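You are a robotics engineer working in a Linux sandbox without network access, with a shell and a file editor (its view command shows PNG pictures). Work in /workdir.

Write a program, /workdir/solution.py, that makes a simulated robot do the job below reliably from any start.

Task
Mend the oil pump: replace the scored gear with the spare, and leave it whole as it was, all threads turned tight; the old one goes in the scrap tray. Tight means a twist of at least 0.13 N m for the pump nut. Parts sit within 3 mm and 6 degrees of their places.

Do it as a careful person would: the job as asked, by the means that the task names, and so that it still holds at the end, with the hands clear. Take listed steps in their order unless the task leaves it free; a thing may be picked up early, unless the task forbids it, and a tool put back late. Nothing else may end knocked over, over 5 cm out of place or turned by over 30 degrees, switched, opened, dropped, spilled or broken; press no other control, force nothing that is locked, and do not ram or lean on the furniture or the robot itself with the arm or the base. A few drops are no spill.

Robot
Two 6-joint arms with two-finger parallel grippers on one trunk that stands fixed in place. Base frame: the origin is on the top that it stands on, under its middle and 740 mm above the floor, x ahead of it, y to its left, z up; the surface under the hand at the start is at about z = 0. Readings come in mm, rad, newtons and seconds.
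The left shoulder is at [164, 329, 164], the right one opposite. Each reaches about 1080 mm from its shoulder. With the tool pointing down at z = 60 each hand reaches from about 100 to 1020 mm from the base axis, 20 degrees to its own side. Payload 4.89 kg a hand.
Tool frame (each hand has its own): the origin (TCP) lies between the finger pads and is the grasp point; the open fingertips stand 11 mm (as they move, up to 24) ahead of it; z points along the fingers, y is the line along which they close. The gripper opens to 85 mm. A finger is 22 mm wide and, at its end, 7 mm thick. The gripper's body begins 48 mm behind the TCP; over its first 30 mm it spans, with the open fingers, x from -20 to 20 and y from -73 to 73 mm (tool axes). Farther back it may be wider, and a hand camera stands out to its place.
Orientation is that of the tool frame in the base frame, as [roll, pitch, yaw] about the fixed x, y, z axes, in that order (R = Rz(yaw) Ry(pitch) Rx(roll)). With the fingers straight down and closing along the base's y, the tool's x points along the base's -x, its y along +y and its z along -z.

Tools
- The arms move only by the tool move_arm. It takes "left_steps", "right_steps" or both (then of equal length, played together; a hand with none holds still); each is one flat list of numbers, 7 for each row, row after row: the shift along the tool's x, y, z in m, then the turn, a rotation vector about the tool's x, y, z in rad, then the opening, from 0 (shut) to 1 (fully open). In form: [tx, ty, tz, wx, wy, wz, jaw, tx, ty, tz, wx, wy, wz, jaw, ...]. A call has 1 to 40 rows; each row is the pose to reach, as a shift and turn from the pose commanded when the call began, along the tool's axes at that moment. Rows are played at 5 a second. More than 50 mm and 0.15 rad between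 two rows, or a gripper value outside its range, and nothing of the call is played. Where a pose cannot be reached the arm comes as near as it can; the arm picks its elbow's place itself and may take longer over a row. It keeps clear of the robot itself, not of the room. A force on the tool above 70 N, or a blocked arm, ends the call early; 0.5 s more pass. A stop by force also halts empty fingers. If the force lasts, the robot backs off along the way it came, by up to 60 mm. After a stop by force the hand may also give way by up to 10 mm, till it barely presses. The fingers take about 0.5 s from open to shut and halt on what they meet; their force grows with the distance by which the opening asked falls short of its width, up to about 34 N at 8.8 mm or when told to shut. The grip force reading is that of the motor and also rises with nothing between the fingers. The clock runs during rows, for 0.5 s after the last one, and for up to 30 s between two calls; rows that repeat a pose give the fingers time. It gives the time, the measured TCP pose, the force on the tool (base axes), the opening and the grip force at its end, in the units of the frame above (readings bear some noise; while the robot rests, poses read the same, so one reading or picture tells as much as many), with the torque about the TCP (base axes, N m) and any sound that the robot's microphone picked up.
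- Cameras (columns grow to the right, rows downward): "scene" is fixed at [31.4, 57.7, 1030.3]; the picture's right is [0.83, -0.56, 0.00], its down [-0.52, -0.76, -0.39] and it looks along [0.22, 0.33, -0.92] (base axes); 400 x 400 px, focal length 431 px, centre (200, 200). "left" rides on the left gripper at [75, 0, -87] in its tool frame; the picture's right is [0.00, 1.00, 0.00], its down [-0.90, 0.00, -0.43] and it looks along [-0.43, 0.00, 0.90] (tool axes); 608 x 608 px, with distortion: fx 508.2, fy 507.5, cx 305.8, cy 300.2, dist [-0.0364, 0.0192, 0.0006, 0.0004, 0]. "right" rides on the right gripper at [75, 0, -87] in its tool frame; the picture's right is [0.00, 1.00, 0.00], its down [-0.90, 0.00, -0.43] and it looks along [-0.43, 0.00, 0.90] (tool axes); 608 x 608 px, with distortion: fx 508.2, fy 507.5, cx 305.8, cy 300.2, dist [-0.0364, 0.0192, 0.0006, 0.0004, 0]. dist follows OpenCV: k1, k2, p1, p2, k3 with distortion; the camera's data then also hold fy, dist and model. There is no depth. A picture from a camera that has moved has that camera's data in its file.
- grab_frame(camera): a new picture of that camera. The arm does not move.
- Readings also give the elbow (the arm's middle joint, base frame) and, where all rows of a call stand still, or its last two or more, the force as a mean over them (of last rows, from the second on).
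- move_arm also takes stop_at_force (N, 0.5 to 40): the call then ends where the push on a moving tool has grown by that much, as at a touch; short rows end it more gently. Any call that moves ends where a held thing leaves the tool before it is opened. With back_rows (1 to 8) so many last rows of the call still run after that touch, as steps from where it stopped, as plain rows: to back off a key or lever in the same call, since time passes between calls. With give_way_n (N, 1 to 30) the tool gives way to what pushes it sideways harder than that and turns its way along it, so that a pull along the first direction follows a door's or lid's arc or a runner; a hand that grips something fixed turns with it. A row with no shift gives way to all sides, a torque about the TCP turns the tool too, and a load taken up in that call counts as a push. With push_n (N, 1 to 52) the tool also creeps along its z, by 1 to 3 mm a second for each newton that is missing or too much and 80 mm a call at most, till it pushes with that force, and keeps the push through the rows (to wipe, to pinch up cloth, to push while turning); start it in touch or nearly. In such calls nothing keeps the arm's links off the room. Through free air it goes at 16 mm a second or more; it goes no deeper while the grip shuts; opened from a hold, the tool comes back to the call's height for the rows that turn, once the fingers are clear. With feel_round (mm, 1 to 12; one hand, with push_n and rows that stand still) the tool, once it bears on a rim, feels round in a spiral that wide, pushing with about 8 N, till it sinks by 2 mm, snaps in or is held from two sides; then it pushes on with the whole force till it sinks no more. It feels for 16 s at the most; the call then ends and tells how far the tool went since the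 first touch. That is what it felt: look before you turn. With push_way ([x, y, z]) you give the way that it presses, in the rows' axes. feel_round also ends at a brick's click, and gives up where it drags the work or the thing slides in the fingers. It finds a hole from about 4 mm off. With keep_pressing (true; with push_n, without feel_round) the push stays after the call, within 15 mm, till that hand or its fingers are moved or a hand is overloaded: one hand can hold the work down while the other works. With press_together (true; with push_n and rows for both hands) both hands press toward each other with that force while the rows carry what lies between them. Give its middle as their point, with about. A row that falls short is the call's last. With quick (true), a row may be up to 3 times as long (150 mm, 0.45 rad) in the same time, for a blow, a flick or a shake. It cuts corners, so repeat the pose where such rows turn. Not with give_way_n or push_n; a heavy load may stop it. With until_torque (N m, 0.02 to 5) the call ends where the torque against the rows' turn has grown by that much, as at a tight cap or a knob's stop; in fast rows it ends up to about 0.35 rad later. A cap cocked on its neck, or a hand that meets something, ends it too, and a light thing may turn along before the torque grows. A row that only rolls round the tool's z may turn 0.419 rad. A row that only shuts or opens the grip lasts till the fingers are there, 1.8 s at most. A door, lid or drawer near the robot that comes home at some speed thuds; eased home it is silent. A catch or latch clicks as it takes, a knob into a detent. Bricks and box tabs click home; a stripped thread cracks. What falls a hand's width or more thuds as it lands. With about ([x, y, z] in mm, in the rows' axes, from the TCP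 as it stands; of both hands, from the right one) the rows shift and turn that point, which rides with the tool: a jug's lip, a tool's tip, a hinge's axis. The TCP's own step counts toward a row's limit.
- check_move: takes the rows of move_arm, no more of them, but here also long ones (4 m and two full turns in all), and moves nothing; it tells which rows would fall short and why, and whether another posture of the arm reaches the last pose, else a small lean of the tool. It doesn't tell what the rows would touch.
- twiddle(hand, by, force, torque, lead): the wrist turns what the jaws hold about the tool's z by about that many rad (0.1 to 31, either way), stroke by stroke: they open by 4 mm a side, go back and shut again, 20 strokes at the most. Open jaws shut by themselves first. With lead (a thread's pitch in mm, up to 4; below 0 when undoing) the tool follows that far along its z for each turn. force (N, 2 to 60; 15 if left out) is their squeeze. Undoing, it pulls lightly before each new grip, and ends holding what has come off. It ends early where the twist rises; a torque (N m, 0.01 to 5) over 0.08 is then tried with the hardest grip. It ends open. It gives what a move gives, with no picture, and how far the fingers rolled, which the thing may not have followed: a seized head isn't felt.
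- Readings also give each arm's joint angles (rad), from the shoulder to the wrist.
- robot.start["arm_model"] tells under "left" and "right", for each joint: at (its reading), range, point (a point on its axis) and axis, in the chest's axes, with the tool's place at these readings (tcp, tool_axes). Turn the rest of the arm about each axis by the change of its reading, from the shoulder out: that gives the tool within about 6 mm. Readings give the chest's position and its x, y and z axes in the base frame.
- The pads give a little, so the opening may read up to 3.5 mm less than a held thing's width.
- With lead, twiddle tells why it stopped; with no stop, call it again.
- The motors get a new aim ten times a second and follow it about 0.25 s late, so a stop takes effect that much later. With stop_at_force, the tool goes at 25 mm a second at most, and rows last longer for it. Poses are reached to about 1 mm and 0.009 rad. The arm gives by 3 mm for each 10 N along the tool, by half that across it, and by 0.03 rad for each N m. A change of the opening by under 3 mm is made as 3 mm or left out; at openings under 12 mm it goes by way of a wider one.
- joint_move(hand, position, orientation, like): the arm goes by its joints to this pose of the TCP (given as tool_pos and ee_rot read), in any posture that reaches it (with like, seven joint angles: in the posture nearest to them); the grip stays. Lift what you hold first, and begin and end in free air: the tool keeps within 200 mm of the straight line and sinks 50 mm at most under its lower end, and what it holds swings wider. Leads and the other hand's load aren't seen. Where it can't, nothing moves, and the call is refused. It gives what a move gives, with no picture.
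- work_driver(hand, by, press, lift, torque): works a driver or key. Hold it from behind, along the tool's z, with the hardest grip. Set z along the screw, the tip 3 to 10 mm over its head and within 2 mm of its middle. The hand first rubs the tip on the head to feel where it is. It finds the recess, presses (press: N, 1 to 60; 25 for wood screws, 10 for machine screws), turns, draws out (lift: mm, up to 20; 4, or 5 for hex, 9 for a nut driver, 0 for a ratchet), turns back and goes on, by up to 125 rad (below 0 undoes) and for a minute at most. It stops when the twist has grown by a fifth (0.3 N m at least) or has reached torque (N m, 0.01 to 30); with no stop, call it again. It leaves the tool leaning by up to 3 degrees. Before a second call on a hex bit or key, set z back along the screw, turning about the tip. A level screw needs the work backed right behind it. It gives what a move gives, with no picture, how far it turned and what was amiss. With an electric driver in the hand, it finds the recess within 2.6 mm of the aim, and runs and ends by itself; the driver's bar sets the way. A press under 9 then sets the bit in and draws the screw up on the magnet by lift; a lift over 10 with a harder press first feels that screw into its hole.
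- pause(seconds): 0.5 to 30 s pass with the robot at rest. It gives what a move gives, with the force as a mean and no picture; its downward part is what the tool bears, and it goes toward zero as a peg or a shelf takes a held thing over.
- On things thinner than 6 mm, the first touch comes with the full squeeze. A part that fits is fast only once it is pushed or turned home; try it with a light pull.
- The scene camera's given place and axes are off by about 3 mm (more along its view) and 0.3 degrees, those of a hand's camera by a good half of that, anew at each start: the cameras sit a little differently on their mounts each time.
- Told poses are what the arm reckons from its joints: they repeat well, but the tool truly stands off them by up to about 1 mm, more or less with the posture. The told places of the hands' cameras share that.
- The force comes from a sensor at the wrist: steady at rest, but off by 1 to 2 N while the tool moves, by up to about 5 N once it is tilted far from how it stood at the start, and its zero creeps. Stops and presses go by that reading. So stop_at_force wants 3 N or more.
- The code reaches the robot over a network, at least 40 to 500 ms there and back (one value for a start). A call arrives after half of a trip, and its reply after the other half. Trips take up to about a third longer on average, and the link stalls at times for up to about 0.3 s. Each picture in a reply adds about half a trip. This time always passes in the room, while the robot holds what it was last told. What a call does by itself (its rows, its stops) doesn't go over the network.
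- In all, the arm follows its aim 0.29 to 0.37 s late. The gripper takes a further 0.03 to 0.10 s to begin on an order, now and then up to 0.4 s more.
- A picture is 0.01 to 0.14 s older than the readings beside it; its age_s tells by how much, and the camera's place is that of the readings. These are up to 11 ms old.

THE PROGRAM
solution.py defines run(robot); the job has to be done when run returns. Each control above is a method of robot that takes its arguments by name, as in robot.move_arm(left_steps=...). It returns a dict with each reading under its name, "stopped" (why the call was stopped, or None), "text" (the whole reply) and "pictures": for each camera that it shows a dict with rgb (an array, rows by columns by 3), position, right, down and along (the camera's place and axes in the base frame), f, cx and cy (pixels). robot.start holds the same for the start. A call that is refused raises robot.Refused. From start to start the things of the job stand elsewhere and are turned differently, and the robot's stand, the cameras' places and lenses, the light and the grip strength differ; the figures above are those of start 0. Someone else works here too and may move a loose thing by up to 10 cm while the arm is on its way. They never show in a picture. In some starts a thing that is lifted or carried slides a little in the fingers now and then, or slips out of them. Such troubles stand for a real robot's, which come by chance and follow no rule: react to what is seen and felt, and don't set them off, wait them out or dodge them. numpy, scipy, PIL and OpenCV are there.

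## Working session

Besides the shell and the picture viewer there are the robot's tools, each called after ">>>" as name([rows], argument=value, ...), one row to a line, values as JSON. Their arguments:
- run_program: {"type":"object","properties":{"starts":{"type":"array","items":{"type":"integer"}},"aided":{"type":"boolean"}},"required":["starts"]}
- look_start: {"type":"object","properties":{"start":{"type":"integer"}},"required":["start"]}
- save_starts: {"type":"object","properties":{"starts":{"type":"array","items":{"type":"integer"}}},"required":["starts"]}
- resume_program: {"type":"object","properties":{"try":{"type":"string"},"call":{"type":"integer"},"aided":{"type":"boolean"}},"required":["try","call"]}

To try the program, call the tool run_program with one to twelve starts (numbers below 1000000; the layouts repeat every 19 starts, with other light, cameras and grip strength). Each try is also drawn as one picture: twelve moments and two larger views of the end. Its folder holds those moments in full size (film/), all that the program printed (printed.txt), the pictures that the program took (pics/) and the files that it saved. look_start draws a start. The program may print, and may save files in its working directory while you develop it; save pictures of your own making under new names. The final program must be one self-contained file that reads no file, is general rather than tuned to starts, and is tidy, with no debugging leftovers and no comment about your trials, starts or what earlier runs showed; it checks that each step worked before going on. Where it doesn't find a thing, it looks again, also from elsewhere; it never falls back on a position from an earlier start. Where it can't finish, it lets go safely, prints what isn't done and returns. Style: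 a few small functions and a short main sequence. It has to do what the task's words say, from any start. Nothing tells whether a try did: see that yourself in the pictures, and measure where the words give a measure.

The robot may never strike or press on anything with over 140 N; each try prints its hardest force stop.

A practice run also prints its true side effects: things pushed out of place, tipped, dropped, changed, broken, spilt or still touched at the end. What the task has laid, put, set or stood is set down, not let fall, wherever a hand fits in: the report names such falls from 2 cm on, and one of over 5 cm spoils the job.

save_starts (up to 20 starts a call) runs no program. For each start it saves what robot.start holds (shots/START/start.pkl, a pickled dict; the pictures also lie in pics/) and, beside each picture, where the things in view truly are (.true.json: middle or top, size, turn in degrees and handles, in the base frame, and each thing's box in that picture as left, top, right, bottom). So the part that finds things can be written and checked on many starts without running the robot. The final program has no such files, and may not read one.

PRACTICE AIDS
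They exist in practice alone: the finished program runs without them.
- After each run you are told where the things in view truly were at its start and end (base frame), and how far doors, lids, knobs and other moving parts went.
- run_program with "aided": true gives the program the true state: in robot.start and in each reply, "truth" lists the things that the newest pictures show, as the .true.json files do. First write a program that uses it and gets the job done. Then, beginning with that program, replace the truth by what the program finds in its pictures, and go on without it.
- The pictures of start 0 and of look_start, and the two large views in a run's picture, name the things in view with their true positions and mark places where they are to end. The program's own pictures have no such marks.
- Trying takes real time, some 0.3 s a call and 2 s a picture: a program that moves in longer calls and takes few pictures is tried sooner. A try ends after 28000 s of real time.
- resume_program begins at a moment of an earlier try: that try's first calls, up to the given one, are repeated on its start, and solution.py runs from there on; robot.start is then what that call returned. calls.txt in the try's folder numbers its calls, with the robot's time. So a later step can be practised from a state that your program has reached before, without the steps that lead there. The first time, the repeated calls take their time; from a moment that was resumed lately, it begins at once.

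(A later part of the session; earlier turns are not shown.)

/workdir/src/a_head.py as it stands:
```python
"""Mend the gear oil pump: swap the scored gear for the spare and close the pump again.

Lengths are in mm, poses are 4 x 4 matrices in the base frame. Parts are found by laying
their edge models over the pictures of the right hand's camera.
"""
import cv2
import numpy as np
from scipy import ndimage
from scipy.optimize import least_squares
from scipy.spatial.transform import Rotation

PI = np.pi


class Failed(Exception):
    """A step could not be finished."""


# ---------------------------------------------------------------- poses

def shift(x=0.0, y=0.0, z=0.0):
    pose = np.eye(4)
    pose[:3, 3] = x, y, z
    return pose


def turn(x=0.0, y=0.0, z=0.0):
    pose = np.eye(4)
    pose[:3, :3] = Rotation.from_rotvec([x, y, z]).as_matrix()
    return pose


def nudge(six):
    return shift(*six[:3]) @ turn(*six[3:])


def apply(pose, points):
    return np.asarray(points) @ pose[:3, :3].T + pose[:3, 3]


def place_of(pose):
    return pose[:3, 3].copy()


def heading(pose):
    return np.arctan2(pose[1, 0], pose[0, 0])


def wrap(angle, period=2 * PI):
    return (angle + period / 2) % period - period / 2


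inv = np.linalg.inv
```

```bash
cd /workdir && cat dev/base.py dev/vis0.py dev/e9.py dev/e10.py; nproc; free -g; python3 -c "import cv2,scipy,numpy,sys;print(cv2.__version__,scipy.__version__,numpy.__version__,sys.version)"
```

```text
import numpy as np, cv2, pickle
from scipy.spatial.transform import Rotation as Rot
QUIET=1
def down(yaw, pitch=0.):
    """Fingers down; yaw 0 puts the camera on the robot's side."""
    return Rot.from_euler('z', yaw).as_matrix() @ np.diag([-1., 1., -1.]) @ Rot.from_euler('y', pitch).as_matrix()
def F(v,n=1): return '('+' '.join(f'{x:.{n}f}' for x in v)+')'
class Hand:
    def __init__(s, robot, side='right'):
        s.robot, s.side = robot, side
        s.take(robot.start); s.sync(); s.jaw = 0. if s.r[side+'_grip_force']>3 else min(85., s.width)
    def take(s, r):
        s.r = r
        s.pos = np.array(r[s.side+'_tool_pos'], float)
        s.R = Rot.from_euler('xyz', r[s.side+'_ee_rot']).as_matrix()
        q=r[s.side+'_joint angles']; rough=q[0]-q[6]
        y=np.arctan2(-s.R[0,1],s.R[1,1]); s.yaw=y+2*np.pi*np.round((rough-y)/2/np.pi)
        s.width = r[s.side+'_gripper_width']; s.force = np.array(r[s.side+'_force'])
        return r
    def sync(s):
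        s.cp, s.cR, s.cyaw = s.pos.copy(), s.R.copy(), s.yaw
        s.cpitch=float(np.arcsin(np.clip(-(down(s.yaw).T@s.R)[2,0],-1,1)))
    def path(s, way, step=45., turn=0.14, **kw):
        rows=[]; p0,y0,t0=s.cp,s.cyaw,s.cpitch
        for p,y,t,j in way:
            p=np.array(p,float)
            n=int(max(1,np.ceil(np.linalg.norm(p-p0)/step),np.ceil(np.hypot(y-y0,t-t0)/turn)))
            for k in range(1,n+1):
                a=k/n; Rk=down(y0+(y-y0)*a,t0+(t-t0)*a)
                rows.append((p0+(p-p0)*a,Rk,j,y0+(y-y0)*a,t0+(t-t0)*a))
            p0,y0,t0=p,y,t
        while rows:
            part,rows=rows[:40],rows[40:]
            flat=[float(v) for p,R,j,_,_ in part for v in (*(s.cR.T@(p-s.cp)/1000),*Rot.from_matrix(s.cR.T@R).as_rotvec(),j/85.)]
            r=s.take(s.robot.move_arm(**{s.side+'_steps':flat},**kw))
            s.cp,s.cR,s.jaw,s.cyaw,s.cpitch=part[-1]
            if r['stopped'] or 'push_n' in kw or 'give_way_n' in kw or 'out of reach' in r['text']:
                s.sync()
                if r['stopped']: break
        return r
    def go(s, p=None, yaw=None, pitch=None, jaw=None, step=45., turn=0.14, hold=0, **kw):
        w=(s.cp if p is None else p, s.cyaw if yaw is None else yaw, s.cpitch if pitch is None else pitch, s.jaw if jaw is None else jaw)
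        r=s.path([w]*(1+hold),step,turn,**kw)
        if kw or QUIET==0 or r['stopped']: s.log('go',w[0])
        return r
    def log(s,*a):
        r=s.r; f=F
        extra=[l[:260] for l in r['text'].split('\n') if not l.startswith(('clock','left_','right_','chest','right joints allow','left joints allow','stopped'))]
        tl=Rot.from_matrix(down(s.yaw).T@s.R).as_rotvec()
        print(*[f(x) if isinstance(x,(list,tuple,np.ndarray)) else x for x in a],'->',f(s.pos),'yaw %.3f'%s.yaw,f(tl[:2],3),'w',s.width,'gf',r[s.side+'_grip_force'],'F',f(s.force),'T',f(r[s.side+'_wrist_torque'],2),'t',r['clock'],('STOP '+r['stopped'].replace('(right hand)','')[:90]) if r['stopped'] else '',*extra)
    def look(s,name,*names,cam=None):
        cam=cam or s.side
        r=s.robot.grab_frame(camera=cam); p=r['pictures'][cam]
        pickle.dump({'pic':p,'pos':s.pos,'R':s.R,'truth':r.get('truth'),'width':s.width},open(name+'.pkl','wb'))
        cv2.imwrite(name+'.png',p['rgb'][...,::-1]); show(r,*names); s.truth=r.get('truth')
        return p
def truth(r,name):
    return [x for x in r if x['name']==name and 'centre' in x]
def campose(R, target, dist):
    """TCP position so the camera's axis meets target at dist."""
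    return np.array(target,float)-R@(np.array([75,0,-87.])+dist*np.array([-0.4306,0,0.9026]))
def show(r,*names):
    for t in r.get('truth',[]):
        if any(n in t['name'] for n in names) and 'centre' in t: print('      T',t['name'],t['centre'],t.get('size'),t.get('yaw'),t.get('tilt'),t.get('foot_top_z'))
import pickle,sys
exec(open('/workdir/src/a_head.py').read()); exec(open('/workdir/src/b_parts.py').read())
class View:
    def __init__(s,f):
        d=pickle.load(open(f,'rb')); p=d['pic']; s.d=d
        s.K=np.array([[p['f'],0,p['cx']],[0,p['fy'],p['cy']],[0,0,1]])
        s.rgb=cv2.undistort(p['rgb'],s.K,p['dist'])
        s.told=np.eye(4); s.told[:3,:3]=Rotation.from_matrix(np.c_[p['right'],p['down'],p['along']]).as_matrix(); s.told[:3,3]=p['position']
        s.pose=s.told
        im=cv2.GaussianBlur(s.rgb.astype(np.float32),(0,0),0.7)
        s.im=im
    def project(s,pts,pose=None):
        q=apply(inv(s.pose if pose is None else pose),pts)@s.K.T; return q[...,:2]/q[...,2:]
def edges(view,shape,pose,others=()):
    eye=view.pose[:3,3]
    p,t=shape.edges_from(apply(inv(pose),eye))
    w=apply(pose,p); ok=np.ones(len(p),bool)
    for sh,po in others:
        if po is not pose: ok&=~sh.hides(apply(inv(po),w),apply(inv(po),eye))
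    return p[ok],t[ok]
def overlay(view,things,box=None,sc=3):
    im=view.rgb; 
    pts=np.vstack([view.project(apply(po,edges(view,sh,po,things)[0])) for sh,po in things])
    if box is None: lo=np.maximum(pts.min(0)-12,0).astype(int); hi=np.minimum(pts.max(0)+12,607).astype(int)
    else: lo,hi=np.array(box[:2]),np.array(box[2:])
    im=cv2.resize(im[lo[1]:hi[1],lo[0]:hi[0]],None,fx=sc,fy=sc,interpolation=cv2.INTER_CUBIC)
    for u in (pts-lo+0.5)*sc-0.5: cv2.circle(im,(int(round(u[0])),int(round(u[1]))),1,(255,0,0),-1)
    return im
def sheet(ims,f,cols=2):
    w=max(i.shape[1] for i in ims);h=max(i.shape[0] for i in ims); W=np.zeros((h*((len(ims)+cols-1)//cols),w*cols,3),np.uint8)
    for k,i in enumerate(ims): W[k//cols*h:k//cols*h+i.shape[0],k%cols*w:k%cols*w+i.shape[1]]=i
    cv2.imwrite(f,W[...,::-1])
def match(view,pose,p,t,reach):
    a=view.project(apply(pose,p)); b=view.project(apply(pose,p+0.2*t)); d=b-a; d/=np.linalg.norm(d,axis=1)[:,None]; n=d[:,::-1]*(1,-1)
    s=np.arange(-reach-1,reach+1.01,0.5)
    prof=0
    for o in(-1,0,1):
        q=(a[:,None]+o*d[:,None]+s[:,None]*n[:,None]).astype(np.float32)
        prof=prof+cv2.remap(view.im,q[...,0],q[...,1],cv2.INTER_CUBIC)/3
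    g=np.linalg.norm(prof[:,2:]-prof[:,:-2],axis=2); s=s[1:-1]
    peak=(g[:,1:-1]>=g[:,:-2])&(g[:,1:-1]>g[:,2:])
    k=(peak*np.sqrt(g[:,1:-1])*np.exp(-0.5*(s[1:-1]/(0.7*reach))**2)).argmax(1)+1; i=np.arange(len(p))
    l,c,r=g[i,k-1],g[i,k],g[i,k+1]
    off=s[k]+0.25*(l-r)/np.minimum(l-2*c+r,-1e-6)
    ok=peak[i,k-1]&(c>3)&(a>5).all(1)&(a<602).all(1)
    w=view.d.get('width',85)
    ok&=~((a[:,1]>345)&(np.abs(a[:,0]-302)>w*2.0-5))
    return p[ok],(a+off[:,None]*n)[ok],n[ok],(c/(c+8))[ok]
def assembled(P,nuts=(0,0)):
    return [(BODY,P),(PLATE,P@shift(z=PLATE_Z))]+[(NUT,P@shift(x,0,NUT_Z)@turn(z=a)) for x,a in zip((-STUD_X,STUD_X),nuts)]
def calib(views,P,things_of,reaches=(8,6,4,3,2,2)):
    x=np.zeros(9)
    def un(x): return nudge(x[:6]*[1,1,1,.003,.003,.003]),P@shift(x[6],x[7])@turn(z=x[8]*0.01)
    for reach in reaches:
        M,Q=un(x); data=[]
        for v in views:
            v.pose=v.told@M; th=things_of(Q)
            for sh,po in th:
                p,t=edges(v,sh,po,th); p,u,n,w=match(v,po,p,t,reach)
                data.append((v,apply(inv(Q)@po,p),u,n,w,sh,p))
        def res(x):
            M,Q=un(x)
            return np.concatenate([((v.project(apply(Q,p),v.told@M)-u)*n).sum(1)*w for v,p,u,n,w,_,_ in data]+[x[:6]])
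        r=least_squares(res,x,loss='cauchy',f_scale=reach/4); x=r.x
    M,Q=un(x)
    for v in views: v.pose=v.told@M
    return x,Q,np.median(np.abs(r.fun)),data
def truepose(v,name):
    t=[t for t in v.d['truth'] if t['name']==name and 'centre' in t][0]
    return shift(*t['centre'][:2])@turn(z=np.radians(t['yaw']))
def park(robot):
    L=Hand(robot,'left')
    base=np.array([60,420.])
    d=L.pos[:2]-base; a0=np.arctan2(d[1],d[0]); r0=np.hypot(*d)
    L.cyaw=0.
    way=[([*L.pos[:2],420],0,0,85)]
    for k in range(1,13):
        a=a0+(2.1-a0)*k/12; r=r0+(560-r0)*k/12
        way.append(([*(base+r*np.array([np.cos(a),np.sin(a)])),420],a-a0,0,85))
    L.path(way)
def run(robot):
    park(robot); h=Hand(robot,'right')
    h.go([*h.pos[:2],420]); h.go([290,160,420],pitch=0.445,hold=1); h.look('sv0')
    P=np.array(truth(h.truth,'pump end plate')[0]['centre'])*[1,1,0]
    h.go([370,260,360],hold=1); h.look('sv1')
    h.go([300,20,360],hold=1); h.look('sv2')
    T={t['name']:t for t in h.truth if 'centre' in t}
    print({k:(v['centre'],v.get('yaw')) for k,v in T.items() if k in('spare','scrap tray','gear block','pump end plate')})
    h.go(P+[0,0,230],pitch=0,hold=1); h.look('c0')
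    h.go(P+[0,0,150],yaw=np.pi/2,hold=1); h.look('c1')
    h.go(P+[0,0,160],yaw=np.pi,hold=1); h.look('c2')
    h.go(P+[0,0,160],yaw=0,hold=1); h.look('c3')
    h.go(P+[0,0,150],yaw=-np.pi/2,hold=1); h.look('c4')
    S=np.array(T['spare']['centre'])*[1,1,0]
    h.go(S+[0,0,160],yaw=0 if S[0]>200 else 1.3); h.go(S+[0,0,110],hold=1); h.look('s0')
def run(robot):
    h=Hand(robot,'right'); h.look('x')
    S=np.array(truth(h.truth,'spare')[0]['centre'])*[1,1,0]
    h.go(S+[0,0,110],jaw=40); h.go(S+[0,0,68],step=15); h.go(jaw=0,hold=3); h.go(S+[0,0,120]); h.look('held','spare')
    h.go([180,60,90],yaw=0); h.go([180,60,62],pitch=0.6); h.go(jaw=60,hold=3); h.go([180,60,180],pitch=0,jaw=85);  h.look('l0','spare')
    S=np.array(truth(h.truth,'spare')[0]['centre'])
    h.go(campose(down(0,0.445),S,170),pitch=0.445,hold=1); h.look('l1','spare')
    h.go(S+[0,0,80],pitch=0,hold=1); h.look('l2')
    h.go(S+[0,0,80],yaw=np.pi/2,hold=1); h.look('l3')
    h.go([290,160,420],yaw=0,pitch=0.445,hold=1); h.look('sv0')
2
               total        used        free      shared  buff/cache   available
Mem:               3           0           3           0           0           3
Swap:              0           0           0
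4.12.0 1.16.1 2.3.5 3.13.15 (main, Aug  5 2026, 12:25:43) [GCC 15.3.0]
```

```bash
cd /workdir && cat dev/mont.py dev/t2.py; R=runs/013_start2; python3 dev/mont.py /tmp/m.png 3 0.8 $R/sv0.png $R/sv1.png $R/sv2.png $R/c0.png $R/c1.png $R/s0.png
```

```text
import sys
from PIL import Image, ImageDraw
import os
# mont.py out cols scale files...   (file may end with :rot or :x0,y0,x1,y1)
out,cols,sc=sys.argv[1],int(sys.argv[2]),float(sys.argv[3])
ims=[]
for f in sys.argv[4:]:
    parts=f.split(':'); im=Image.open(parts[0]).convert('RGB')
    for p in parts[1:]:
        if p=='rot': im=im.rotate(180)
        else: im=im.crop(tuple(map(int,p.split(','))))
    im=im.resize((int(im.width*sc),int(im.height*sc)),Image.LANCZOS)
    ImageDraw.Draw(im).text((4,4),'/'.join(parts[0].split('/')[-3:]),fill='yellow'); ims.append(im)
w=max(i.width for i in ims);h=max(i.height for i in ims)
W=Image.new('RGB',(w*cols,h*((len(ims)+cols-1)//cols)))
for k,im in enumerate(ims): W.paste(im,((k%cols)*w,(k//cols)*h))
W.save(out)
exec(open('/workdir/dev/vis0.py').read())
from collections import defaultdict
acc=defaultdict(list)
NAMES={id(BODY):'body',id(PLATE):'plate',id(NUT):'nut',id(GEAR):'gear',id(TRAY):'tray'}
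def collect(v,th,reach=2.5):
    for sh,po in th:
        p,t=edges(v,sh,po,th); k=np.abs(t[:,2])<0.1; p,t=p[k],t[k]
        if not len(p): continue
        pp,u,n,w=match(v,po,np.c_[p],t,reach)
        idx=[np.flatnonzero((p==q).all(1))[0] for q in pp]; t=t[idx]; out=np.c_[t[:,1],-t[:,0],0*t[:,0]]
        a=v.project(apply(po,pp)); r=((u-a)*n).sum(1)
        jr=((v.project(apply(po,pp+0.1*out))-a)*n).sum(1)*10; jz=((v.project(apply(po,pp+[0,0,0.1]))-a)*n).sum(1)*10
        for q,r_,a_,b_,w_ in zip(pp,r,jr,jz,w):
            nm=NAMES[id(sh)]; x,y=abs(q[0]),abs(q[1]); rr=np.hypot(x,y)
            if nm=='body': g='bolt' if np.hypot(x-90,y-40)<8 else 'stud' if np.hypot(x-60,y)<7 else 'pocket' if np.hypot(x-16,y)<22 else 'out'
            elif nm=='plate': g='hole' if np.hypot(x-60,y)<7 else 'boss' if np.hypot(x-16,y)<14 else 'out'
            elif nm=='nut': g='in' if rr<7 else 'flange' if rr>10.1 else 'hex'
            elif nm=='gear': g='shaft' if rr<8 else 'root' if rr<12.3 else 'low' if rr<14.8 else 'mid' if rr<17.2 else 'tip' if rr<19.1 else 'end'
            else: g='in' if max(x,y)<54 else 'out'
            acc[nm,g,round(q[2],1)].append((a_,b_,r_,w_))
def fit(views,sh,po,dof,others=(),reaches=(8,5,3,2,2)):
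    for reach in reaches:
        data=[(v,*match(v,po,*edges(v,sh,po,others),reach)) for v in views]
        def mk(x):
            s=np.zeros(6); s[dof]=x; return po@nudge(s*[1,1,1,.03,.03,.03])
        r=least_squares(lambda x:np.concatenate([((v.project(apply(mk(x),p))-u)*n).sum(1)*w for v,p,u,n,w in data]),np.zeros(len(dof)),loss='cauchy',f_scale=reach/4); po=mk(r.x)
    return po
asm=lambda P:assembled(P,(0,0))
ims=[]
for s in (2,3,6,9,10,12,13,15,17,18):
    vs=[View(f'/workdir/runs/013_start{s}/c{k}.pkl') for k in range(5)]
    x,Q,e,_=calib(vs,truepose(vs[0],'pump end plate'),asm); print(s,np.round(x,2),round(e,3))
    M=inv(vs[0].told)@vs[0].pose
    for v in vs: collect(v,asm(Q))
    v=View(f'/workdir/runs/013_start{s}/sv1.pkl'); v.pose=v.told@M
    T=fit([v],TRAY,truepose(v,'scrap tray'),[0,1,5]); collect(v,[(TRAY,T)])
    if s==18: continue
    v=View(f'/workdir/runs/013_start{s}/s0.pkl'); v.pose=v.told@M
    G0=truepose(v,'spare'); G=fit([v],GEAR,G0,[0,1,5]); collect(v,[(GEAR,G)]); print('   gear',np.round(place_of(G)-place_of(G0),2),round(np.degrees(heading(inv(G0)@G)),1))
    if s in(13,3): ims.append(overlay(v,[(GEAR,G)],None,4))
    if s==13:
        L=[View(f'/workdir/runs/014_start13/l{k}.pkl') for k in (1,2,3)]
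        for v in L: v.pose=v.told@M
        G=shift(191,42,18.4)@turn(z=np.radians(-4))@turn(y=PI/2)@turn(z=TOOTH/2)@shift(z=-29)
        G=fit(L,GEAR,G,[0,1,2,3,4,5]); print(np.round(G,2))
        for v in L: collect(v,[(GEAR,G)]); ims.append(overlay(v,[(GEAR,G)],None,3))
        ims.append(overlay(vs[1],asm(Q),(240,40,370,140),5))
sheet(ims,'/workdir/pics/m.png',3)
for k in sorted(acc):
    a=np.array(acc[k])
    if len(a)<30: continue
    r=least_squares(lambda x:np.r_[(a[:,:2]@x-a[:,2])*a[:,3],x*0.5],[0,0],loss='cauchy',f_scale=0.4)
    print(k,len(a),'dr %.2f dz %.2f'%tuple(r.x),'res %.2f w %.2f'%(np.median(np.abs(r.fun)),a[:,3].mean()))
```

View /tmp/m.png

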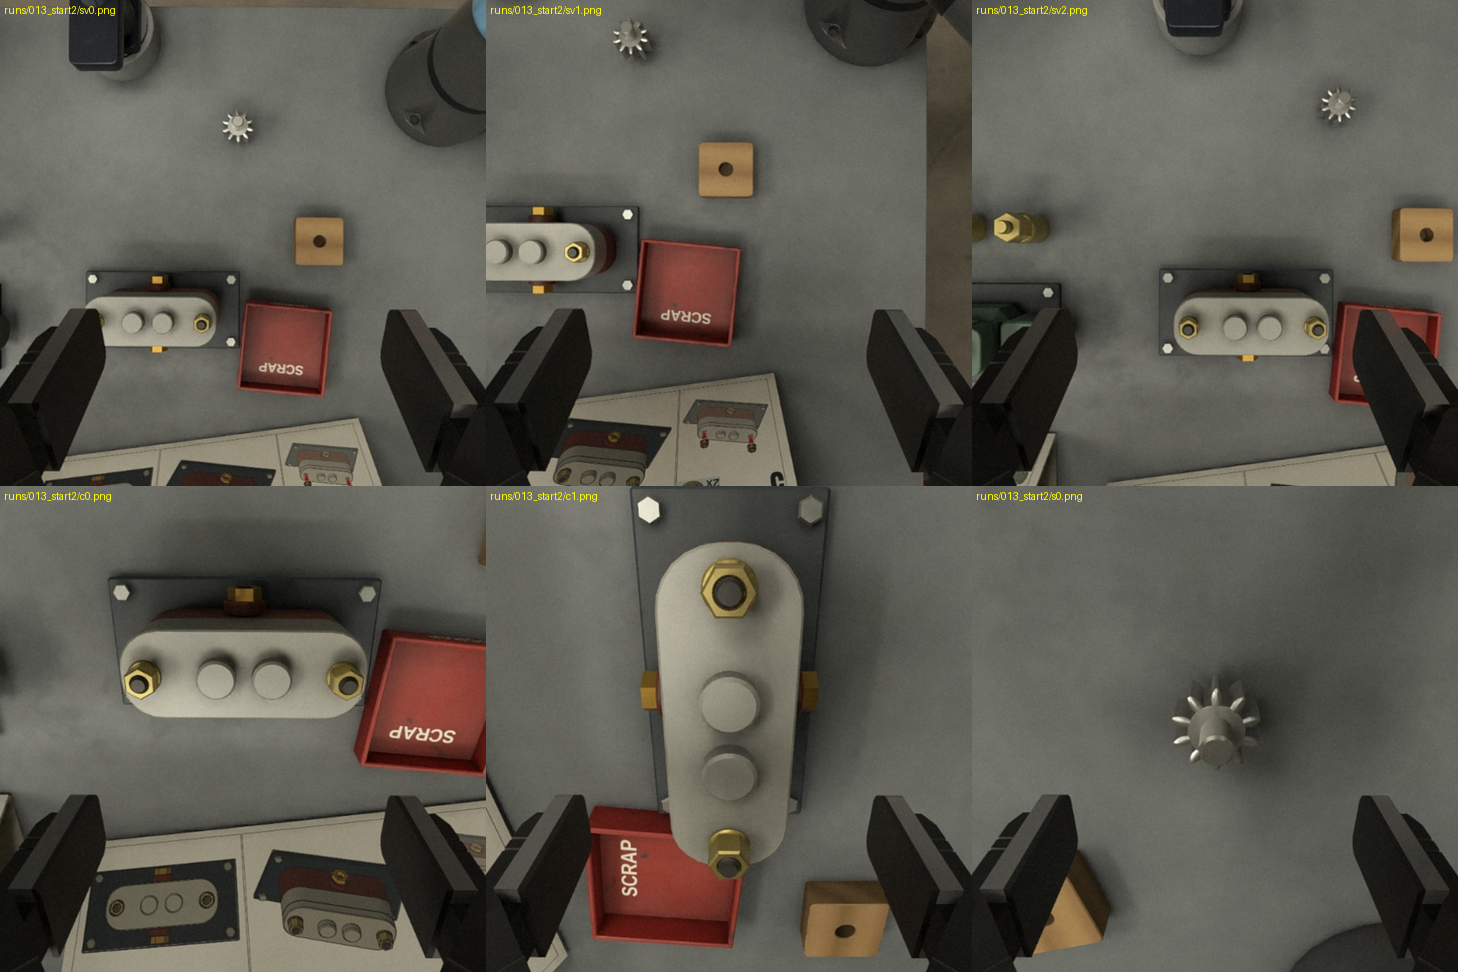

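```bash
cd /workdir && ls runs/007_start1 runs/008_start1 runs/010_start1 runs/014_start13 | grep -v pkl | tr '\n' ' '; python3 dev/mont.py /tmp/m.png 4 0.65 runs/007_start1/p_110.png runs/007_start1/open_top.png runs/007_start1/open1.png runs/008_start1/empty.png runs/014_start13/held.png runs/014_start13/l1.png $(ls runs/008_start1/g*.png | head -3) $(ls runs/008_start1/n*.png | head -3)
```

```text
runs/007_start1: a.png b.png c.png calls.txt film film.png loose.png open0.png open1.png open_top.png p0.png p1.png p2.png p_100.png p_110.png p_120.png p_150.png pics plate_top.png printed.txt solution.py  runs/008_start1: calls.txt empty.png film film.png g0.png g1.png g2.png g3.png g4.png n0.png n1.png p0.png p1.png p2.png p3.png pics printed.txt s0.png s1.png s2.png s3.png s4.png s5.png s6.png s7.png solution.py  runs/010_start1: calls.txt film film.png n0.png n1.png pics printed.txt s.png solution.py t.png  runs/014_start13: calls.txt film film.png held.png l0.png l1.png l2.png l3.png pics printed.txt solution.py sv0.png x.png 
```

View /tmp/m.png

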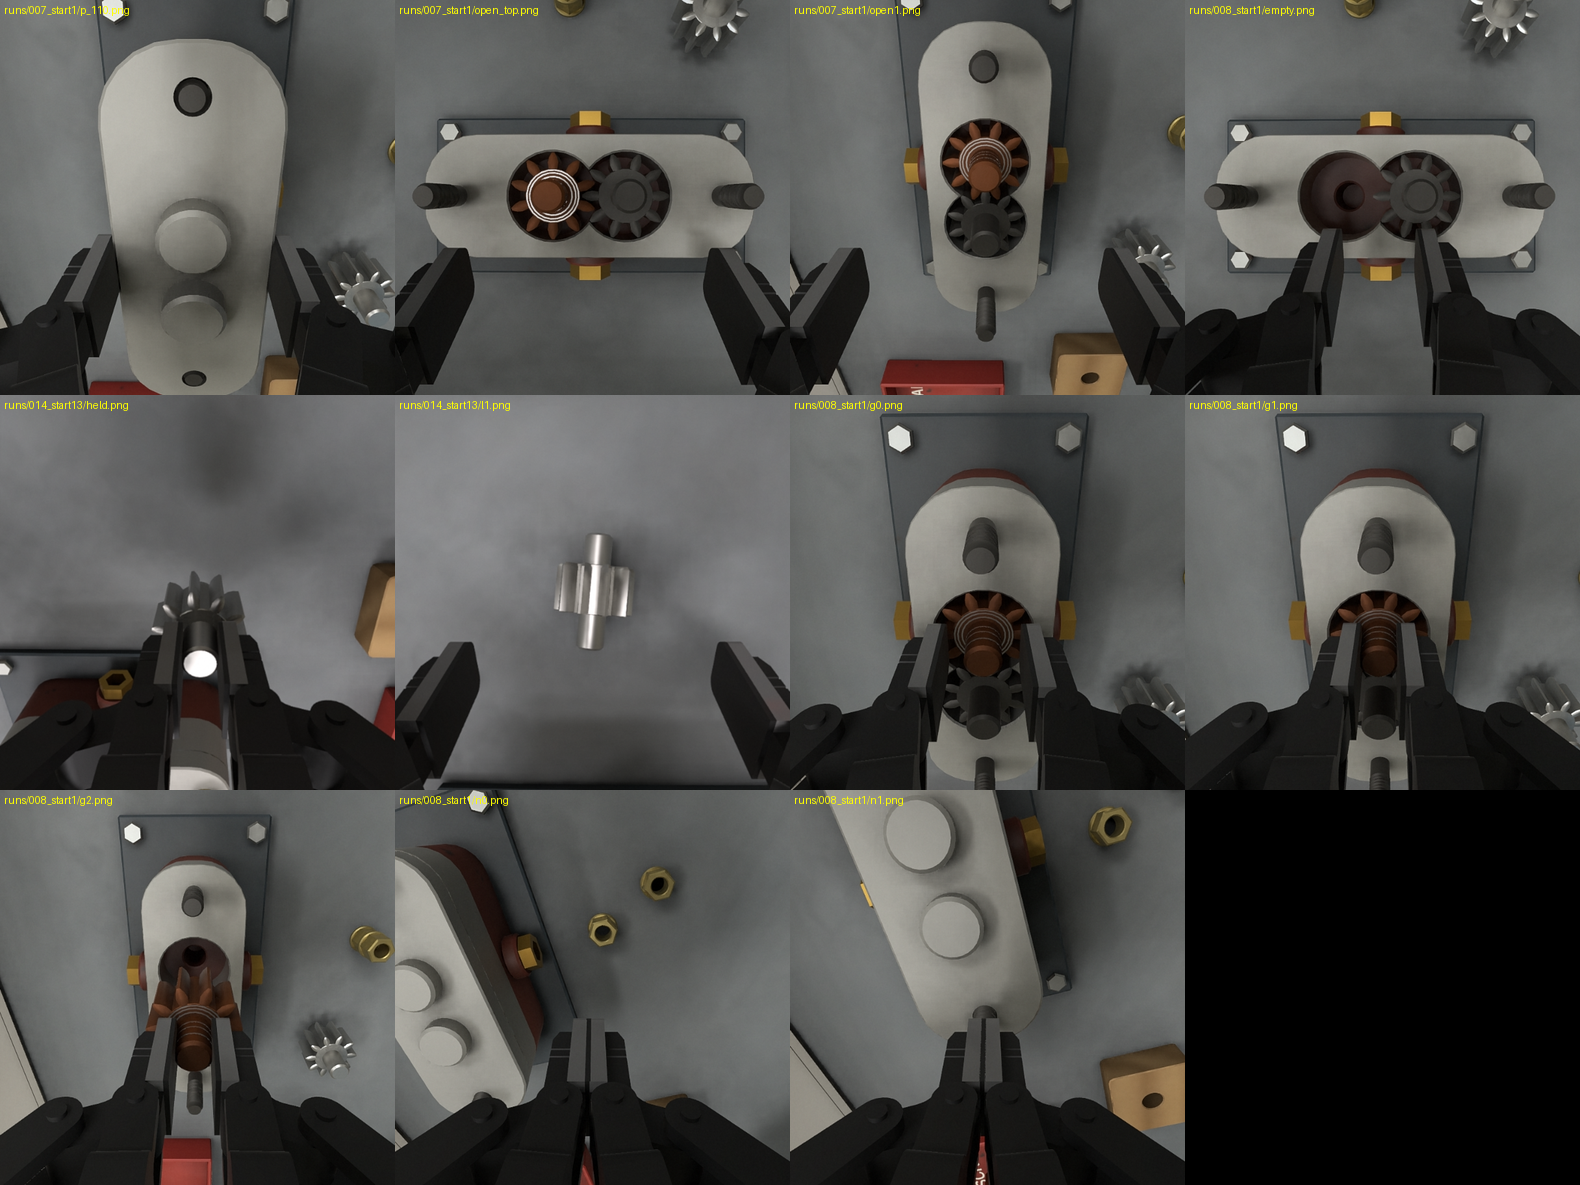

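```bash
cd /workdir && for r in 003 004 005 006 009 010; do echo "== $r"; cut -c1-330 runs/${r}_start1/printed.txt | head -28; done | head -150
```

```text
== 003
[{'name': 'spare', 'centre': [245.0, 124.0, 29.0], 'size': [39.0, 38.0, 58.0], 'yaw': 112.0, 'tilt': 0, 'foot_top_z': [0.0, 58.0]}, {'name': 'pump end plate', 'centre': [350.0, 55.0, 81.0], 'size': [150.0, 56.0, 22.0], 'yaw': -90.0, 'tilt': 0, 'foot_top_z': [71.0, 92.0]}, {'name': 'scrap tray', 'top': [390.0, 315.0, 4.0], 'size'
['Refused', 'start']
right go [330 100 380] -> [329.7 100.2 379.9] [-3.14, 0.002, 3.142] w 85.2 gf 0.0 F [ 0.2 -0.6 -0.4] T [0.1, 0.02, 0.0] t 2.2 stop None pics []
      ["right joints allow a turn about the tool's z of: [2.094, -3.84]"]
right go [330 130 300] -> [330.  129.9 299.8] [3.139, 0.544, 3.138] w 85.2 gf 0.1 F [-1.1 -0.2  0.1] T [0.0, -0.13, 0.0] t 3.7 stop None pics []
      ["right joints allow a turn about the tool's z of: [1.92, -4.014]"]
right go [380 230 250] -> [379.9 230.3 250.1] [-3.14, 0.555, -3.142] w 85.2 gf 0.0 F [-1.   0.4  0.2] T [-0.07, -0.11, -0.05] t 5.2 stop None pics []
      ["right joints allow a turn about the tool's z of: [1.92, -4.014]"]
right go [380  30 250] -> [380.9  29.9 249.8] [3.141, 0.55, -3.134] w 85.2 gf 0.0 F [-1.1  0.6 -0.3] T [-0.09, -0.14, -0.06] t 7.2 stop None pics []
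      ["right joints allow a turn about the tool's z of: [2.269, -3.84]"]
right go [300 100 380] -> [300.4 100.2 379.8] [-3.138, 0.003, 3.131] w 85.2 gf 0.0 F [ 0.1  0.4 -0.6] T [-0.06, 0.0, -0.01] t 8.9 stop None pics []
      ["right joints allow a turn about the tool's z of: [2.094, -3.84]"]
right go [360.2 130.  409.2] -> [360.5 130.6 409.2] [3.14, -0.443, -3.14] w 85.2 gf 0.0 F [ 0.1  0.2 -0.5] T [-0.05, 0.02, 0.01] t 10.4 stop None pics []
      ["right joints allow a turn about the tool's z of: [2.269, -3.665]"]
right go [380.2  55.  190.2] -> [378.4  55.5 190.5] [-3.142, -0.45, -3.14] w 85.2 gf 0.1 F [ 0.3 -0.3  0.5] T [0.03, 0.0, 0.01] t 12.5 stop None pics []
      ["right joints allow a turn about the tool's z of: [2.443, -3.491]"]
right go [330.3  55.  192.6] -> [330.9  54.5 193. ] [3.137, -0.002, -3.138] w 85.2 gf 0.2 F [ 0.3 -0.3 -0.3] T [0.05, 0.03, -0.01] t 14.1 stop None pics []
      ["right joints allow a turn about the tool's z of: [2.269, -3.84]"]
right go [360.4 115.  139.4] -> [360.2 114.7 138.6] [-3.135, -0.004, -3.137] w 85.2 gf 0.1 F [ 0.   0.2 -0.1] T [-0.02, -0.01, 0.0] t 15.4 stop None pics []
      ["right joints allow a turn about the tool's z of: [2.094, -3.84]"]
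right go [225.3 124.  141.6] -> [225.2 124.8 140.9] [3.136, 0.005, 3.136] w 85.2 gf 0.0 F [ 0.4 -0.1  0.2] T [0.02, 0.06, -0.01] t 17.1 stop None pics []
      ["right joints allow a turn about the tool's z of: [1.92, -4.014]"]
clock: 17.1
left_tool_pos: [523.5, 502.7, 302.8]
left_ee_rot: [3.141, 0.0, -3.141]
left_force: [0.1, 0.1, 0.2]
left_wrist_torque: [-0.02, 0.02, 0.01]
left_gripper_width: 85.2
== 004
right go [330  55 330] -> [329.5  54.7 329.5] [-3.14, 0.004, 3.142] w 85.2 gf 0.1 F [-0.1  0.4 -0.9] T [-0.06, -0.01, -0.01] t 1.9 stop None pics []
      ["right joints allow a turn about the tool's z of: [2.094, -3.84]"]
right go [220   0  60] -> [219.2   0.5  60.8] [-3.142, 0.0, -3.142] w 85.2 gf 0.2 F [ 0.3  0.6 -0.1] T [-0.07, 0.03, 0.01] t 4.5 stop None pics []
      ["right joints allow a turn about the tool's z of: [2.094, -3.84]"]
right go [220   0  30] -> [219.9   0.5  29.8] [-3.14, 0.0, -3.142] w 85.2 gf 0.0 F [-0.7  0.5 -0.2] T [-0.08, -0.1, 0.0] t 5.4 stop None pics []
      ["right joints allow a turn about the tool's z of: [2.094, -3.84]"]
right go [220   0   0] -> [219.6   0.5  10.7] [-3.142, 0.0, -3.142] w 85.2 gf 0.4 F [0.4 0.1 0.2] T [0.0, 0.03, 0.01] t 8.4 stop stopped in row 12 (right hand): the force on the tool changed by as much as was asked; the commanded pose now lies on the row's line, as far along as the tool got pics []
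      ["right joints allow a turn about the tool's z of: [2.094, -3.84]", "stopped in row 12 (right hand): the force on the tool changed by as much as was asked; the commanded pose now lies on the row's line, as far along as the tool got"]
right pause -> [219.6   0.5  10.7] [-3.142, 0.0, -3.142] w 85.2 gf 0.2 F [ 0.4  0.2 -0.2] T [-0.03, 0.04, 0.01] t 9.5 stop None pics []
right go [220   0  60] -> [220.9  -0.6  60.5] [-3.142, 0.001, -3.142] w 85.2 gf 0.1 F [-0.1 -0.2 -0.3] T [0.03, 0.0, -0.01] t 10.6 stop None pics []
      ["right joints allow a turn about the tool's z of: [2.094, -3.84]"]
right go [220   0  60] -> [219.7   0.6  59.7] [-3.141, -0.005, 3.142] w 60.5 gf 0.1 F [-0.4  0.1 -0.3] T [-0.04, -0.06, 0.01] t 12.0 stop None pics []
      ["right joints allow a turn about the tool's z of: [2.094, -3.84]"]
right go [220   0  30] -> [219.9  -0.3  30.3] [-3.141, -0.005, 3.142] w 60.5 gf 0.0 F [-0.2  0.2  0. ] T [-0.03, -0.02, 0.02] t 12.9 stop None pics []
      ["right joints allow a turn about the tool's z of: [2.094, -3.84]"]
right go [220   0   0] -> [220.4  -0.5  18.5] [-3.141, 0.004, -3.141] w 60.5 gf 0.0 F [0.8 0.  0.8] T [0.04, 0.11, 0.0] t 15.2 stop stopped in row 9 (right hand): the force on the tool changed by as much as was asked; the commanded pose now lies on the row's line, as far along as the tool got pics []
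      ["right joints allow a turn about the tool's z of: [2.094, -3.84]", "stopped in row 9 (right hand): the force on the tool changed by as much as was asked; the commanded pose now lies on the row's line, as far along as the tool got"]
right pause -> [220.3  -0.5  18.6] [-3.141, 0.004, -3.141] w 60.5 gf 0.0 F [0.4 0.2 0.8] T [0.0, 0.07, 0.0] t 16.3 stop None pics []
right go [220   0  60] -> [219.6   0.7  60. ] [3.136, -0.002, -3.142] w 60.5 gf 0.1 F [-0.2 -0.8  0. ] T [0.12, -0.03, -0.02] t 17.2 stop None pics []
      ["right joints allow a turn about the tool's z of: [2.094, -3.84]"]
right go [220   0  60] -> [220.7  -0.4  60.1] [-3.136, -0.002, -3.142] w 40.3 gf 0.1 F [ 0.1  0.1 -0.4] T [-0.03, 0.02, -0.02] t 18.5 stop None pics []
      ["right joints allow a turn about the tool's z of: [2.094, -3.84]"]
right go [220   0  30] -> [219.9  -0.6  29.6] [3.14, 0.003, -3.142] w 40.3 gf 0.1 F [-0.5 -0.3 -0.4] T [0.03, -0.06, 0.0] t 19.5 stop None pics []
      ["right joints allow a turn about the tool's z of: [2.094, -3.84]"]
right go [220   0   0] -> [219.6   0.4  22.4] [3.14, 0.005, -3.142] w 40.3 gf 0.7 F [0.6 0.2 1.2] T [-0.04, 0.06, 0.0] t 21.3 stop stopped in row 6 (right hand): the force on the tool changed by as much as was asked; the commanded pose now lies on the row's line, as far along as the tool got pics []
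      ["right joints allow a turn about the tool's z of: [2.094, -3.84]", "stopped in row 6 (right hand): the force on the tool changed by as much as was asked; the commanded pose now lies on the row's line, as far along as the tool got"]
right pause -> [219.5   0.4  22.4] [3.138, 0.005, -3.142] w 40.3 gf 0.5 F [0.4 0.  0.9] T [-0.03, 0.04, 0.01] t 22.3 stop None pics []
right go [220   0  60] -> [219.9  -0.5  59.6] [3.138, -0.004, -3.141] w 40.3 gf 0.0 F [ 0.   0.4 -0.6] T [-0.07, 0.01, -0.01] t 23.3 stop None pics []
== 005
tw -> (350.3 114.9 123.4) yaw 0.32 w 16.8 gf 23.4 F (0.3 0.3 0.1) T (-0.05 0.05 -0.03) t 245.1 STOP it has come off its thread and is still held fingers rolled: -12.915 strokes: 5 stopped: it has come off its thread and is still held
      T pump nut [350.0, 115.0, 104.0] [21.0, 21.0, 15.0] -72.0 0 [96.0, 111.0]
up -> (350.2 114.7 173.7) yaw 0.32 w 16.8 gf 23.1 F (-0.5 -0.2 -1.5) T (0.03 -0.07 -0.03) t 246.4 
      T pump nut [350.0, 115.0, 154.0] [21.0, 21.0, 15.0] -72.0 0 [147.0, 162.0]
      T pump nut [350.0, -5.0, 90.0] [21.0, 21.0, 15.0] -90.0 0 [83.0, 98.0]
turn -> (329.7 115.6 172.3) yaw 0.80 w 16.8 gf 22.9 F (-0.1 0.6 -0.6) T (-0.07 -0.02 -0.02) t 248.2  right hand out of reach, approached as far as the arm can: row 4 (row 4: joint 6 at its end (1 is at the shoulder); short by 2.0 mm and 0.07 rad)
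turn -> (328.3 116.6 172.3) yaw 0.80 w 16.8 gf 22.4 F (0.3 0.1 -0.5) T (-0.02 0.04 -0.01) t 249.1  right hand out of reach, approached as far as the arm can: row 1 (row 1: joint 6 at its end (1 is at the shoulder); short by 1.0 mm and 0.14 rad)
== 006
go (350.3 114.6 173.5) -> (350.1 114.8 173.4) yaw 3.463 (-0.001 -0.002) w 0.0 gf 16.5 F (0.0 -0.2 -1.0) T (0.03 0.02 -0.03) t 246.4 STOP stopped in row 2 : the held thing left the tool; the commanded pose is now the measured on
go (220.0 40.0 170.0) -> (220.2 40.1 169.6) yaw -0.001 (-0.004 -0.003) w 0.0 gf 16.8 F (-0.5 -0.1 -0.6) T (0.02 -0.05 -0.01) t 252.1 
go (220.0 40.0 40.0) -> (219.9 40.0 40.3) yaw -0.001 (-0.002 -0.002) w 0.0 gf 16.8 F (0.0 -0.3 -0.5) T (0.07 0.00 0.01) t 253.4 
go (220.0 40.0 20.0) -> (220.4 40.5 23.8) yaw 0.002 (-0.004 -0.002) w 0.0 gf 16.4 F (-0.3 -0.1 0.3) T (0.02 -0.02 -0.01) t 256.1 STOP stopped in row 10 : the force on the tool changed by as much as was asked; the commanded p
go (220.4 40.5 23.8) -> (220.4 40.6 23.8) yaw 0.002 (0.005 -0.004) w 30.0 gf 0.1 F (0.1 -0.1 -0.8) T (0.02 0.02 -0.02) t 257.5 
go (220.0 40.0 160.0) -> (220.0 40.1 160.4) yaw 0.001 (0.004 -0.004) w 30.0 gf 0.0 F (-0.2 -0.1 0.0) T (0.01 -0.03 -0.02) t 259.0 
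      T pump nut [350.0, -5.0, 90.0] [21.0, 21.0, 15.0] -90.0 0 [83.0, 98.0]
go (350.0 -5.0 160.0) -> (349.9 -4.9 160.4) yaw -1.053 (-0.000 -0.009) w 26.9 gf 0.0 F (-0.2 0.2 -0.8) T (-0.05 -0.02 -0.02) t 261.5 
go (350.0 -5.0 111.5) -> (349.6 -5.0 111.7) yaw -1.051 (-0.000 -0.010) w 26.9 gf 0.0 F (-0.4 0.1 -0.1) T (-0.02 -0.05 -0.01) t 264.2 
go (350.0 -5.0 111.5) -> (349.8 -4.9 111.8) yaw -1.051 (-0.002 -0.010) w 16.8 gf 22.7 F (0.8 0.8 0.0) T (0.04 -0.10 -0.04) t 265.7 
go (350.0 -5.0 112.5) -> (350.2 -5.1 112.6) yaw 3.140 (-0.001 0.002) w 17.3 gf 22.3 F (2.8 0.6 -0.1) T (0.00 -0.03 -0.03) t 272.5 
go (350.0 -5.0 115.0) -> (350.2 -5.1 112.6) yaw 3.142 (-0.001 0.003) w 17.3 gf 22.8 F (3.9 1.7 -5.2) T (0.04 -0.14 -0.03) t 273.8 
go (350.0 -5.0 112.5) -> (349.5 -5.2 112.9) yaw 3.142 (0.001 -0.005) w 28.3 gf 0.1 F (0.1 0.0 -0.5) T (-0.02 0.02 -0.02) t 274.9 
go (350.0 -5.0 112.5) -> (349.3 -5.3 112.5) yaw -1.049 (0.002 -0.002) w 28.3 gf 0.0 F (-0.4 -0.3 -0.3) T (0.03 -0.04 -0.03) t 277.9 
      T pump nut [350.0, -5.0, 91.0] [21.0, 21.0, 15.0] 149.0 0 [84.0, 99.0]
go (350.0 -5.0 112.5) -> (349.8 -5.0 112.7) yaw -1.049 (0.001 -0.002) w 16.8 gf 23.0 F (2.2 1.1 -0.1) T (0.06 -0.02 0.00) t 279.6 
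go (350.0 -5.0 113.5) -> (350.3 -5.3 113.8) yaw 3.138 (-0.002 0.000) w 16.8 gf 22.9 F (3.4 1.1 -0.3) T (-0.12 0.01 -0.03) t 282.5 
go (350.0 -5.0 116.0) -> (350.3 -5.3 113.8) yaw 3.140 (-0.002 0.002) w 16.8 gf 22.3 F (4.4 1.9 -5.3) T (-0.07 -0.07 -0.01) t 283.8 
go (350.0 -5.0 113.5) -> (349.8 -5.3 113.8) yaw 3.140 (-0.002 0.002) w 28.3 gf 0.1 F (0.4 0.1 0.2) T (-0.02 0.06 -0.01) t 285.0 
go (350.0 -5.0 113.5) -> (349.9 -5.3 113.6) yaw -1.053 (0.000 -0.005) w 28.3 gf 0.1 F (-0.5 0.3 0.2) T (-0.06 -0.06 -0.04) t 288.0 
go (350.0 -5.0 113.5) -> (350.1 -5.1 113.6) yaw -1.046 (0.001 -0.005) w 16.8 gf 22.7 F (0.7 0.9 0.6) T (0.02 -0.13 -0.04) t 289.5 
go (350.0 -5.0 114.5) -> (350.3 -5.0 114.8) yaw 3.142 (-0.000 0.000) w 16.8 gf 22.4 F (0.0 0.2 0.1) T (-0.03 0.00 -0.05) t 292.4 
go (350.0 -5.0 117.0) -> (350.3 -5.1 114.8) yaw 3.142 (0.000 -0.000) w 16.8 gf 22.6 F (0.5 0.5 -6.0) T (0.00 -0.01 -0.03) t 293.8 
go (350.0 -5.0 114.5) -> (350.3 -5.0 114.9) yaw 3.142 (0.000 -0.000) w 28.3 gf 0.0 F (-0.6 -0.1 -0.5) T (0.02 -0.07 -0.03) t 294.9 
go (350.0 -5.0 114.5) -> (350.4 -4.9 114.7) yaw -1.048 (0.004 -0.002) w 28.3 gf 0.0 F (0.0 0.4 -0.2) T (-0.06 0.01 -0.03) t 297.9 
go (350.0 -5.0 114.5) -> (350.3 -5.0 114.7) yaw -1.048 (0.004 -0.002) w 16.8 gf 22.9 F (-0.2 0.3 0.2) T (-0.08 0.02 -0.02) t 299.4 
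go (350.0 -5.0 115.5) -> (350.2 -5.3 115.9) yaw 3.139 (-0.001 0.002) w 16.8 gf 23.5 F (0.2 0.3 -0.1) T (-0.07 0.00 -0.05) t 302.3 
go (350.0 -5.0 118.0) -> (350.2 -5.3 115.9) yaw 3.141 (-0.001 0.002) w 16.8 gf 23.0 F (0.6 0.7 -6.7) T (-0.04 0.00 -0.03) t 303.7 
== 009
grip -> (261.7 59.4 28.3) yaw -0.000 (0.006 0.002) w 0.0 gf 16.8 F (-0.1 -0.4 -0.4) T (0.06 -0.02 -0.02) t 527.9 
      T pump nut [220.0, 41.0, 8.0] [21.0, 21.0, 15.0] 89.0 0 [0.0, 15.0]
      T pump nut [285.0, 173.0, 8.0] [21.0, 21.0, 15.0] 150.0 0 [0.0, 15.0]
== 010
      T pump nut [220.0, 41.0, 8.0] [21.0, 21.0, 15.0] 89.0 0 [0.0, 15.0]
      T pump nut [285.0, 173.0, 8.0] [21.0, 21.0, 15.0] 150.0 0 [0.0, 15.0]
grip -> (220.1 40.4 28.1) yaw -0.016 (0.002 0.000) w 16.8 gf 22.9 F (0.1 -0.3 -0.5) T (0.05 0.01 -0.01) t 529.6 
      T pump nut [350.0, 115.0, 120.0] [21.0, 21.0, 15.0] -90.0 0 [112.0, 127.0]
      T pump nut [285.0, 173.0, 8.0] [21.0, 21.0, 15.0] 150.0 0 [0.0, 15.0]
go (350.0 115.0 110.0) -> (350.2 115.0 119.9) yaw 3.140 (-0.004 0.004) w 16.8 gf 23.2 F (0.9 -0.2 0.5) T (-0.05 0.11 -0.03) t 538.8 STOP stopped in row 9 : the force on the tool changed by as much as was asked; the commanded po
      T pump nut [350.0, 115.0, 99.0] [21.0, 21.0, 15.0] -90.0 0 [92.0, 107.0]
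      T pump nut [285.0, 173.0, 8.0] [21.0, 21.0, 15.0] 150.0 0 [0.0, 15.0]
go (350.0 115.0 117.7) -> (350.4 114.7 118.4) yaw -2.089 (0.004 0.005) w 16.8 gf 23.0 F (-0.7 0.2 2.2) T (-0.07 -0.10 0.01) t 542.9 
pull -> (350.4 114.7 118.5) yaw -2.089 (0.004 0.005) w 16.8 gf 22.6 F (0.2 0.7 -6.7) T (-0.01 -0.05 -0.03) t 544.3 
      T pump nut [350.0, 115.0, 98.0] [21.0, 21.0, 15.0] -30.0 0 [90.0, 105.0]
      T pump nut [285.0, 173.0, 8.0] [21.0, 21.0, 15.0] 150.0 0 [0.0, 15.0]
go (350.0 115.0 116.4) -> (350.2 114.6 116.4) yaw -2.091 (-0.002 0.004) w 16.8 gf 23.1 F (0.1 0.2 -0.4) T (-0.07 0.04 0.00) t 555.5 
      T pump nut [350.0, 115.0, 97.0] [21.0, 21.0, 15.0] 30.0 0 [89.0, 104.0]
      T pump nut [285.0, 173.0, 8.0] [21.0, 21.0, 15.0] 150.0 0 [0.0, 15.0]
go (350.0 115.0 115.2) -> (350.1 114.6 114.9) yaw -2.097 (0.001 -0.002) w 16.8 gf 22.9 F (-0.3 -3.2 0.4) T (-0.08 -0.06 -0.01) t 565.6 
      T pump nut [350.0, 115.0, 95.0] [21.0, 21.0, 15.0] 90.0 0 [88.0, 103.0]
      T pump nut [285.0, 173.0, 8.0] [21.0, 21.0, 15.0] 150.0 0 [0.0, 15.0]
go (350.0 115.0 113.9) -> (349.9 114.4 114.1) yaw -2.093 (-0.000 0.000) w 16.8 gf 23.3 F (0.4 -3.8 0.7) T (-0.14 0.02 0.01) t 575.6 
      T pump nut [350.0, 115.0, 94.0] [21.0, 21.0, 15.0] 150.0 0 [87.0, 102.0]
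      T pump nut [285.0, 173.0, 8.0] [21.0, 21.0, 15.0] 150.0 0 [0.0, 15.0]
go (350.0 115.0 112.7) -> (349.9 114.4 112.5) yaw -2.091 (-0.002 0.000) w 16.8 gf 22.5 F (-0.8 -3.9 -0.1) T (0.05 -0.09 0.01) t 586.5 
      T pump nut [350.0, 115.0, 93.0] [21.0, 21.0, 15.0] -150.0 0 [85.0, 100.0]
      T pump nut [285.0, 173.0, 8.0] [21.0, 21.0, 15.0] 150.0 0 [0.0, 15.0]
go (350.0 115.0 111.4) -> (350.0 114.2 111.1) yaw -2.095 (0.001 0.002) w 16.8 gf 23.1 F (-0.1 -4.1 -0.2) T (0.09 -0.03 0.01) t 596.6 
      T pump nut [350.0, 115.0, 92.0] [21.0, 21.0, 15.0] -90.0 0 [84.0, 99.0]
      T pump nut [285.0, 173.0, 8.0] [21.0, 21.0, 15.0] 150.0 0 [0.0, 15.0]
go (350.0 115.0 110.2) -> (349.9 114.5 110.7) yaw -2.089 (-0.000 -0.000) w 16.8 gf 22.8 F (0.2 -3.3 0.3) T (-0.03 0.01 0.02) t 611.5 
```

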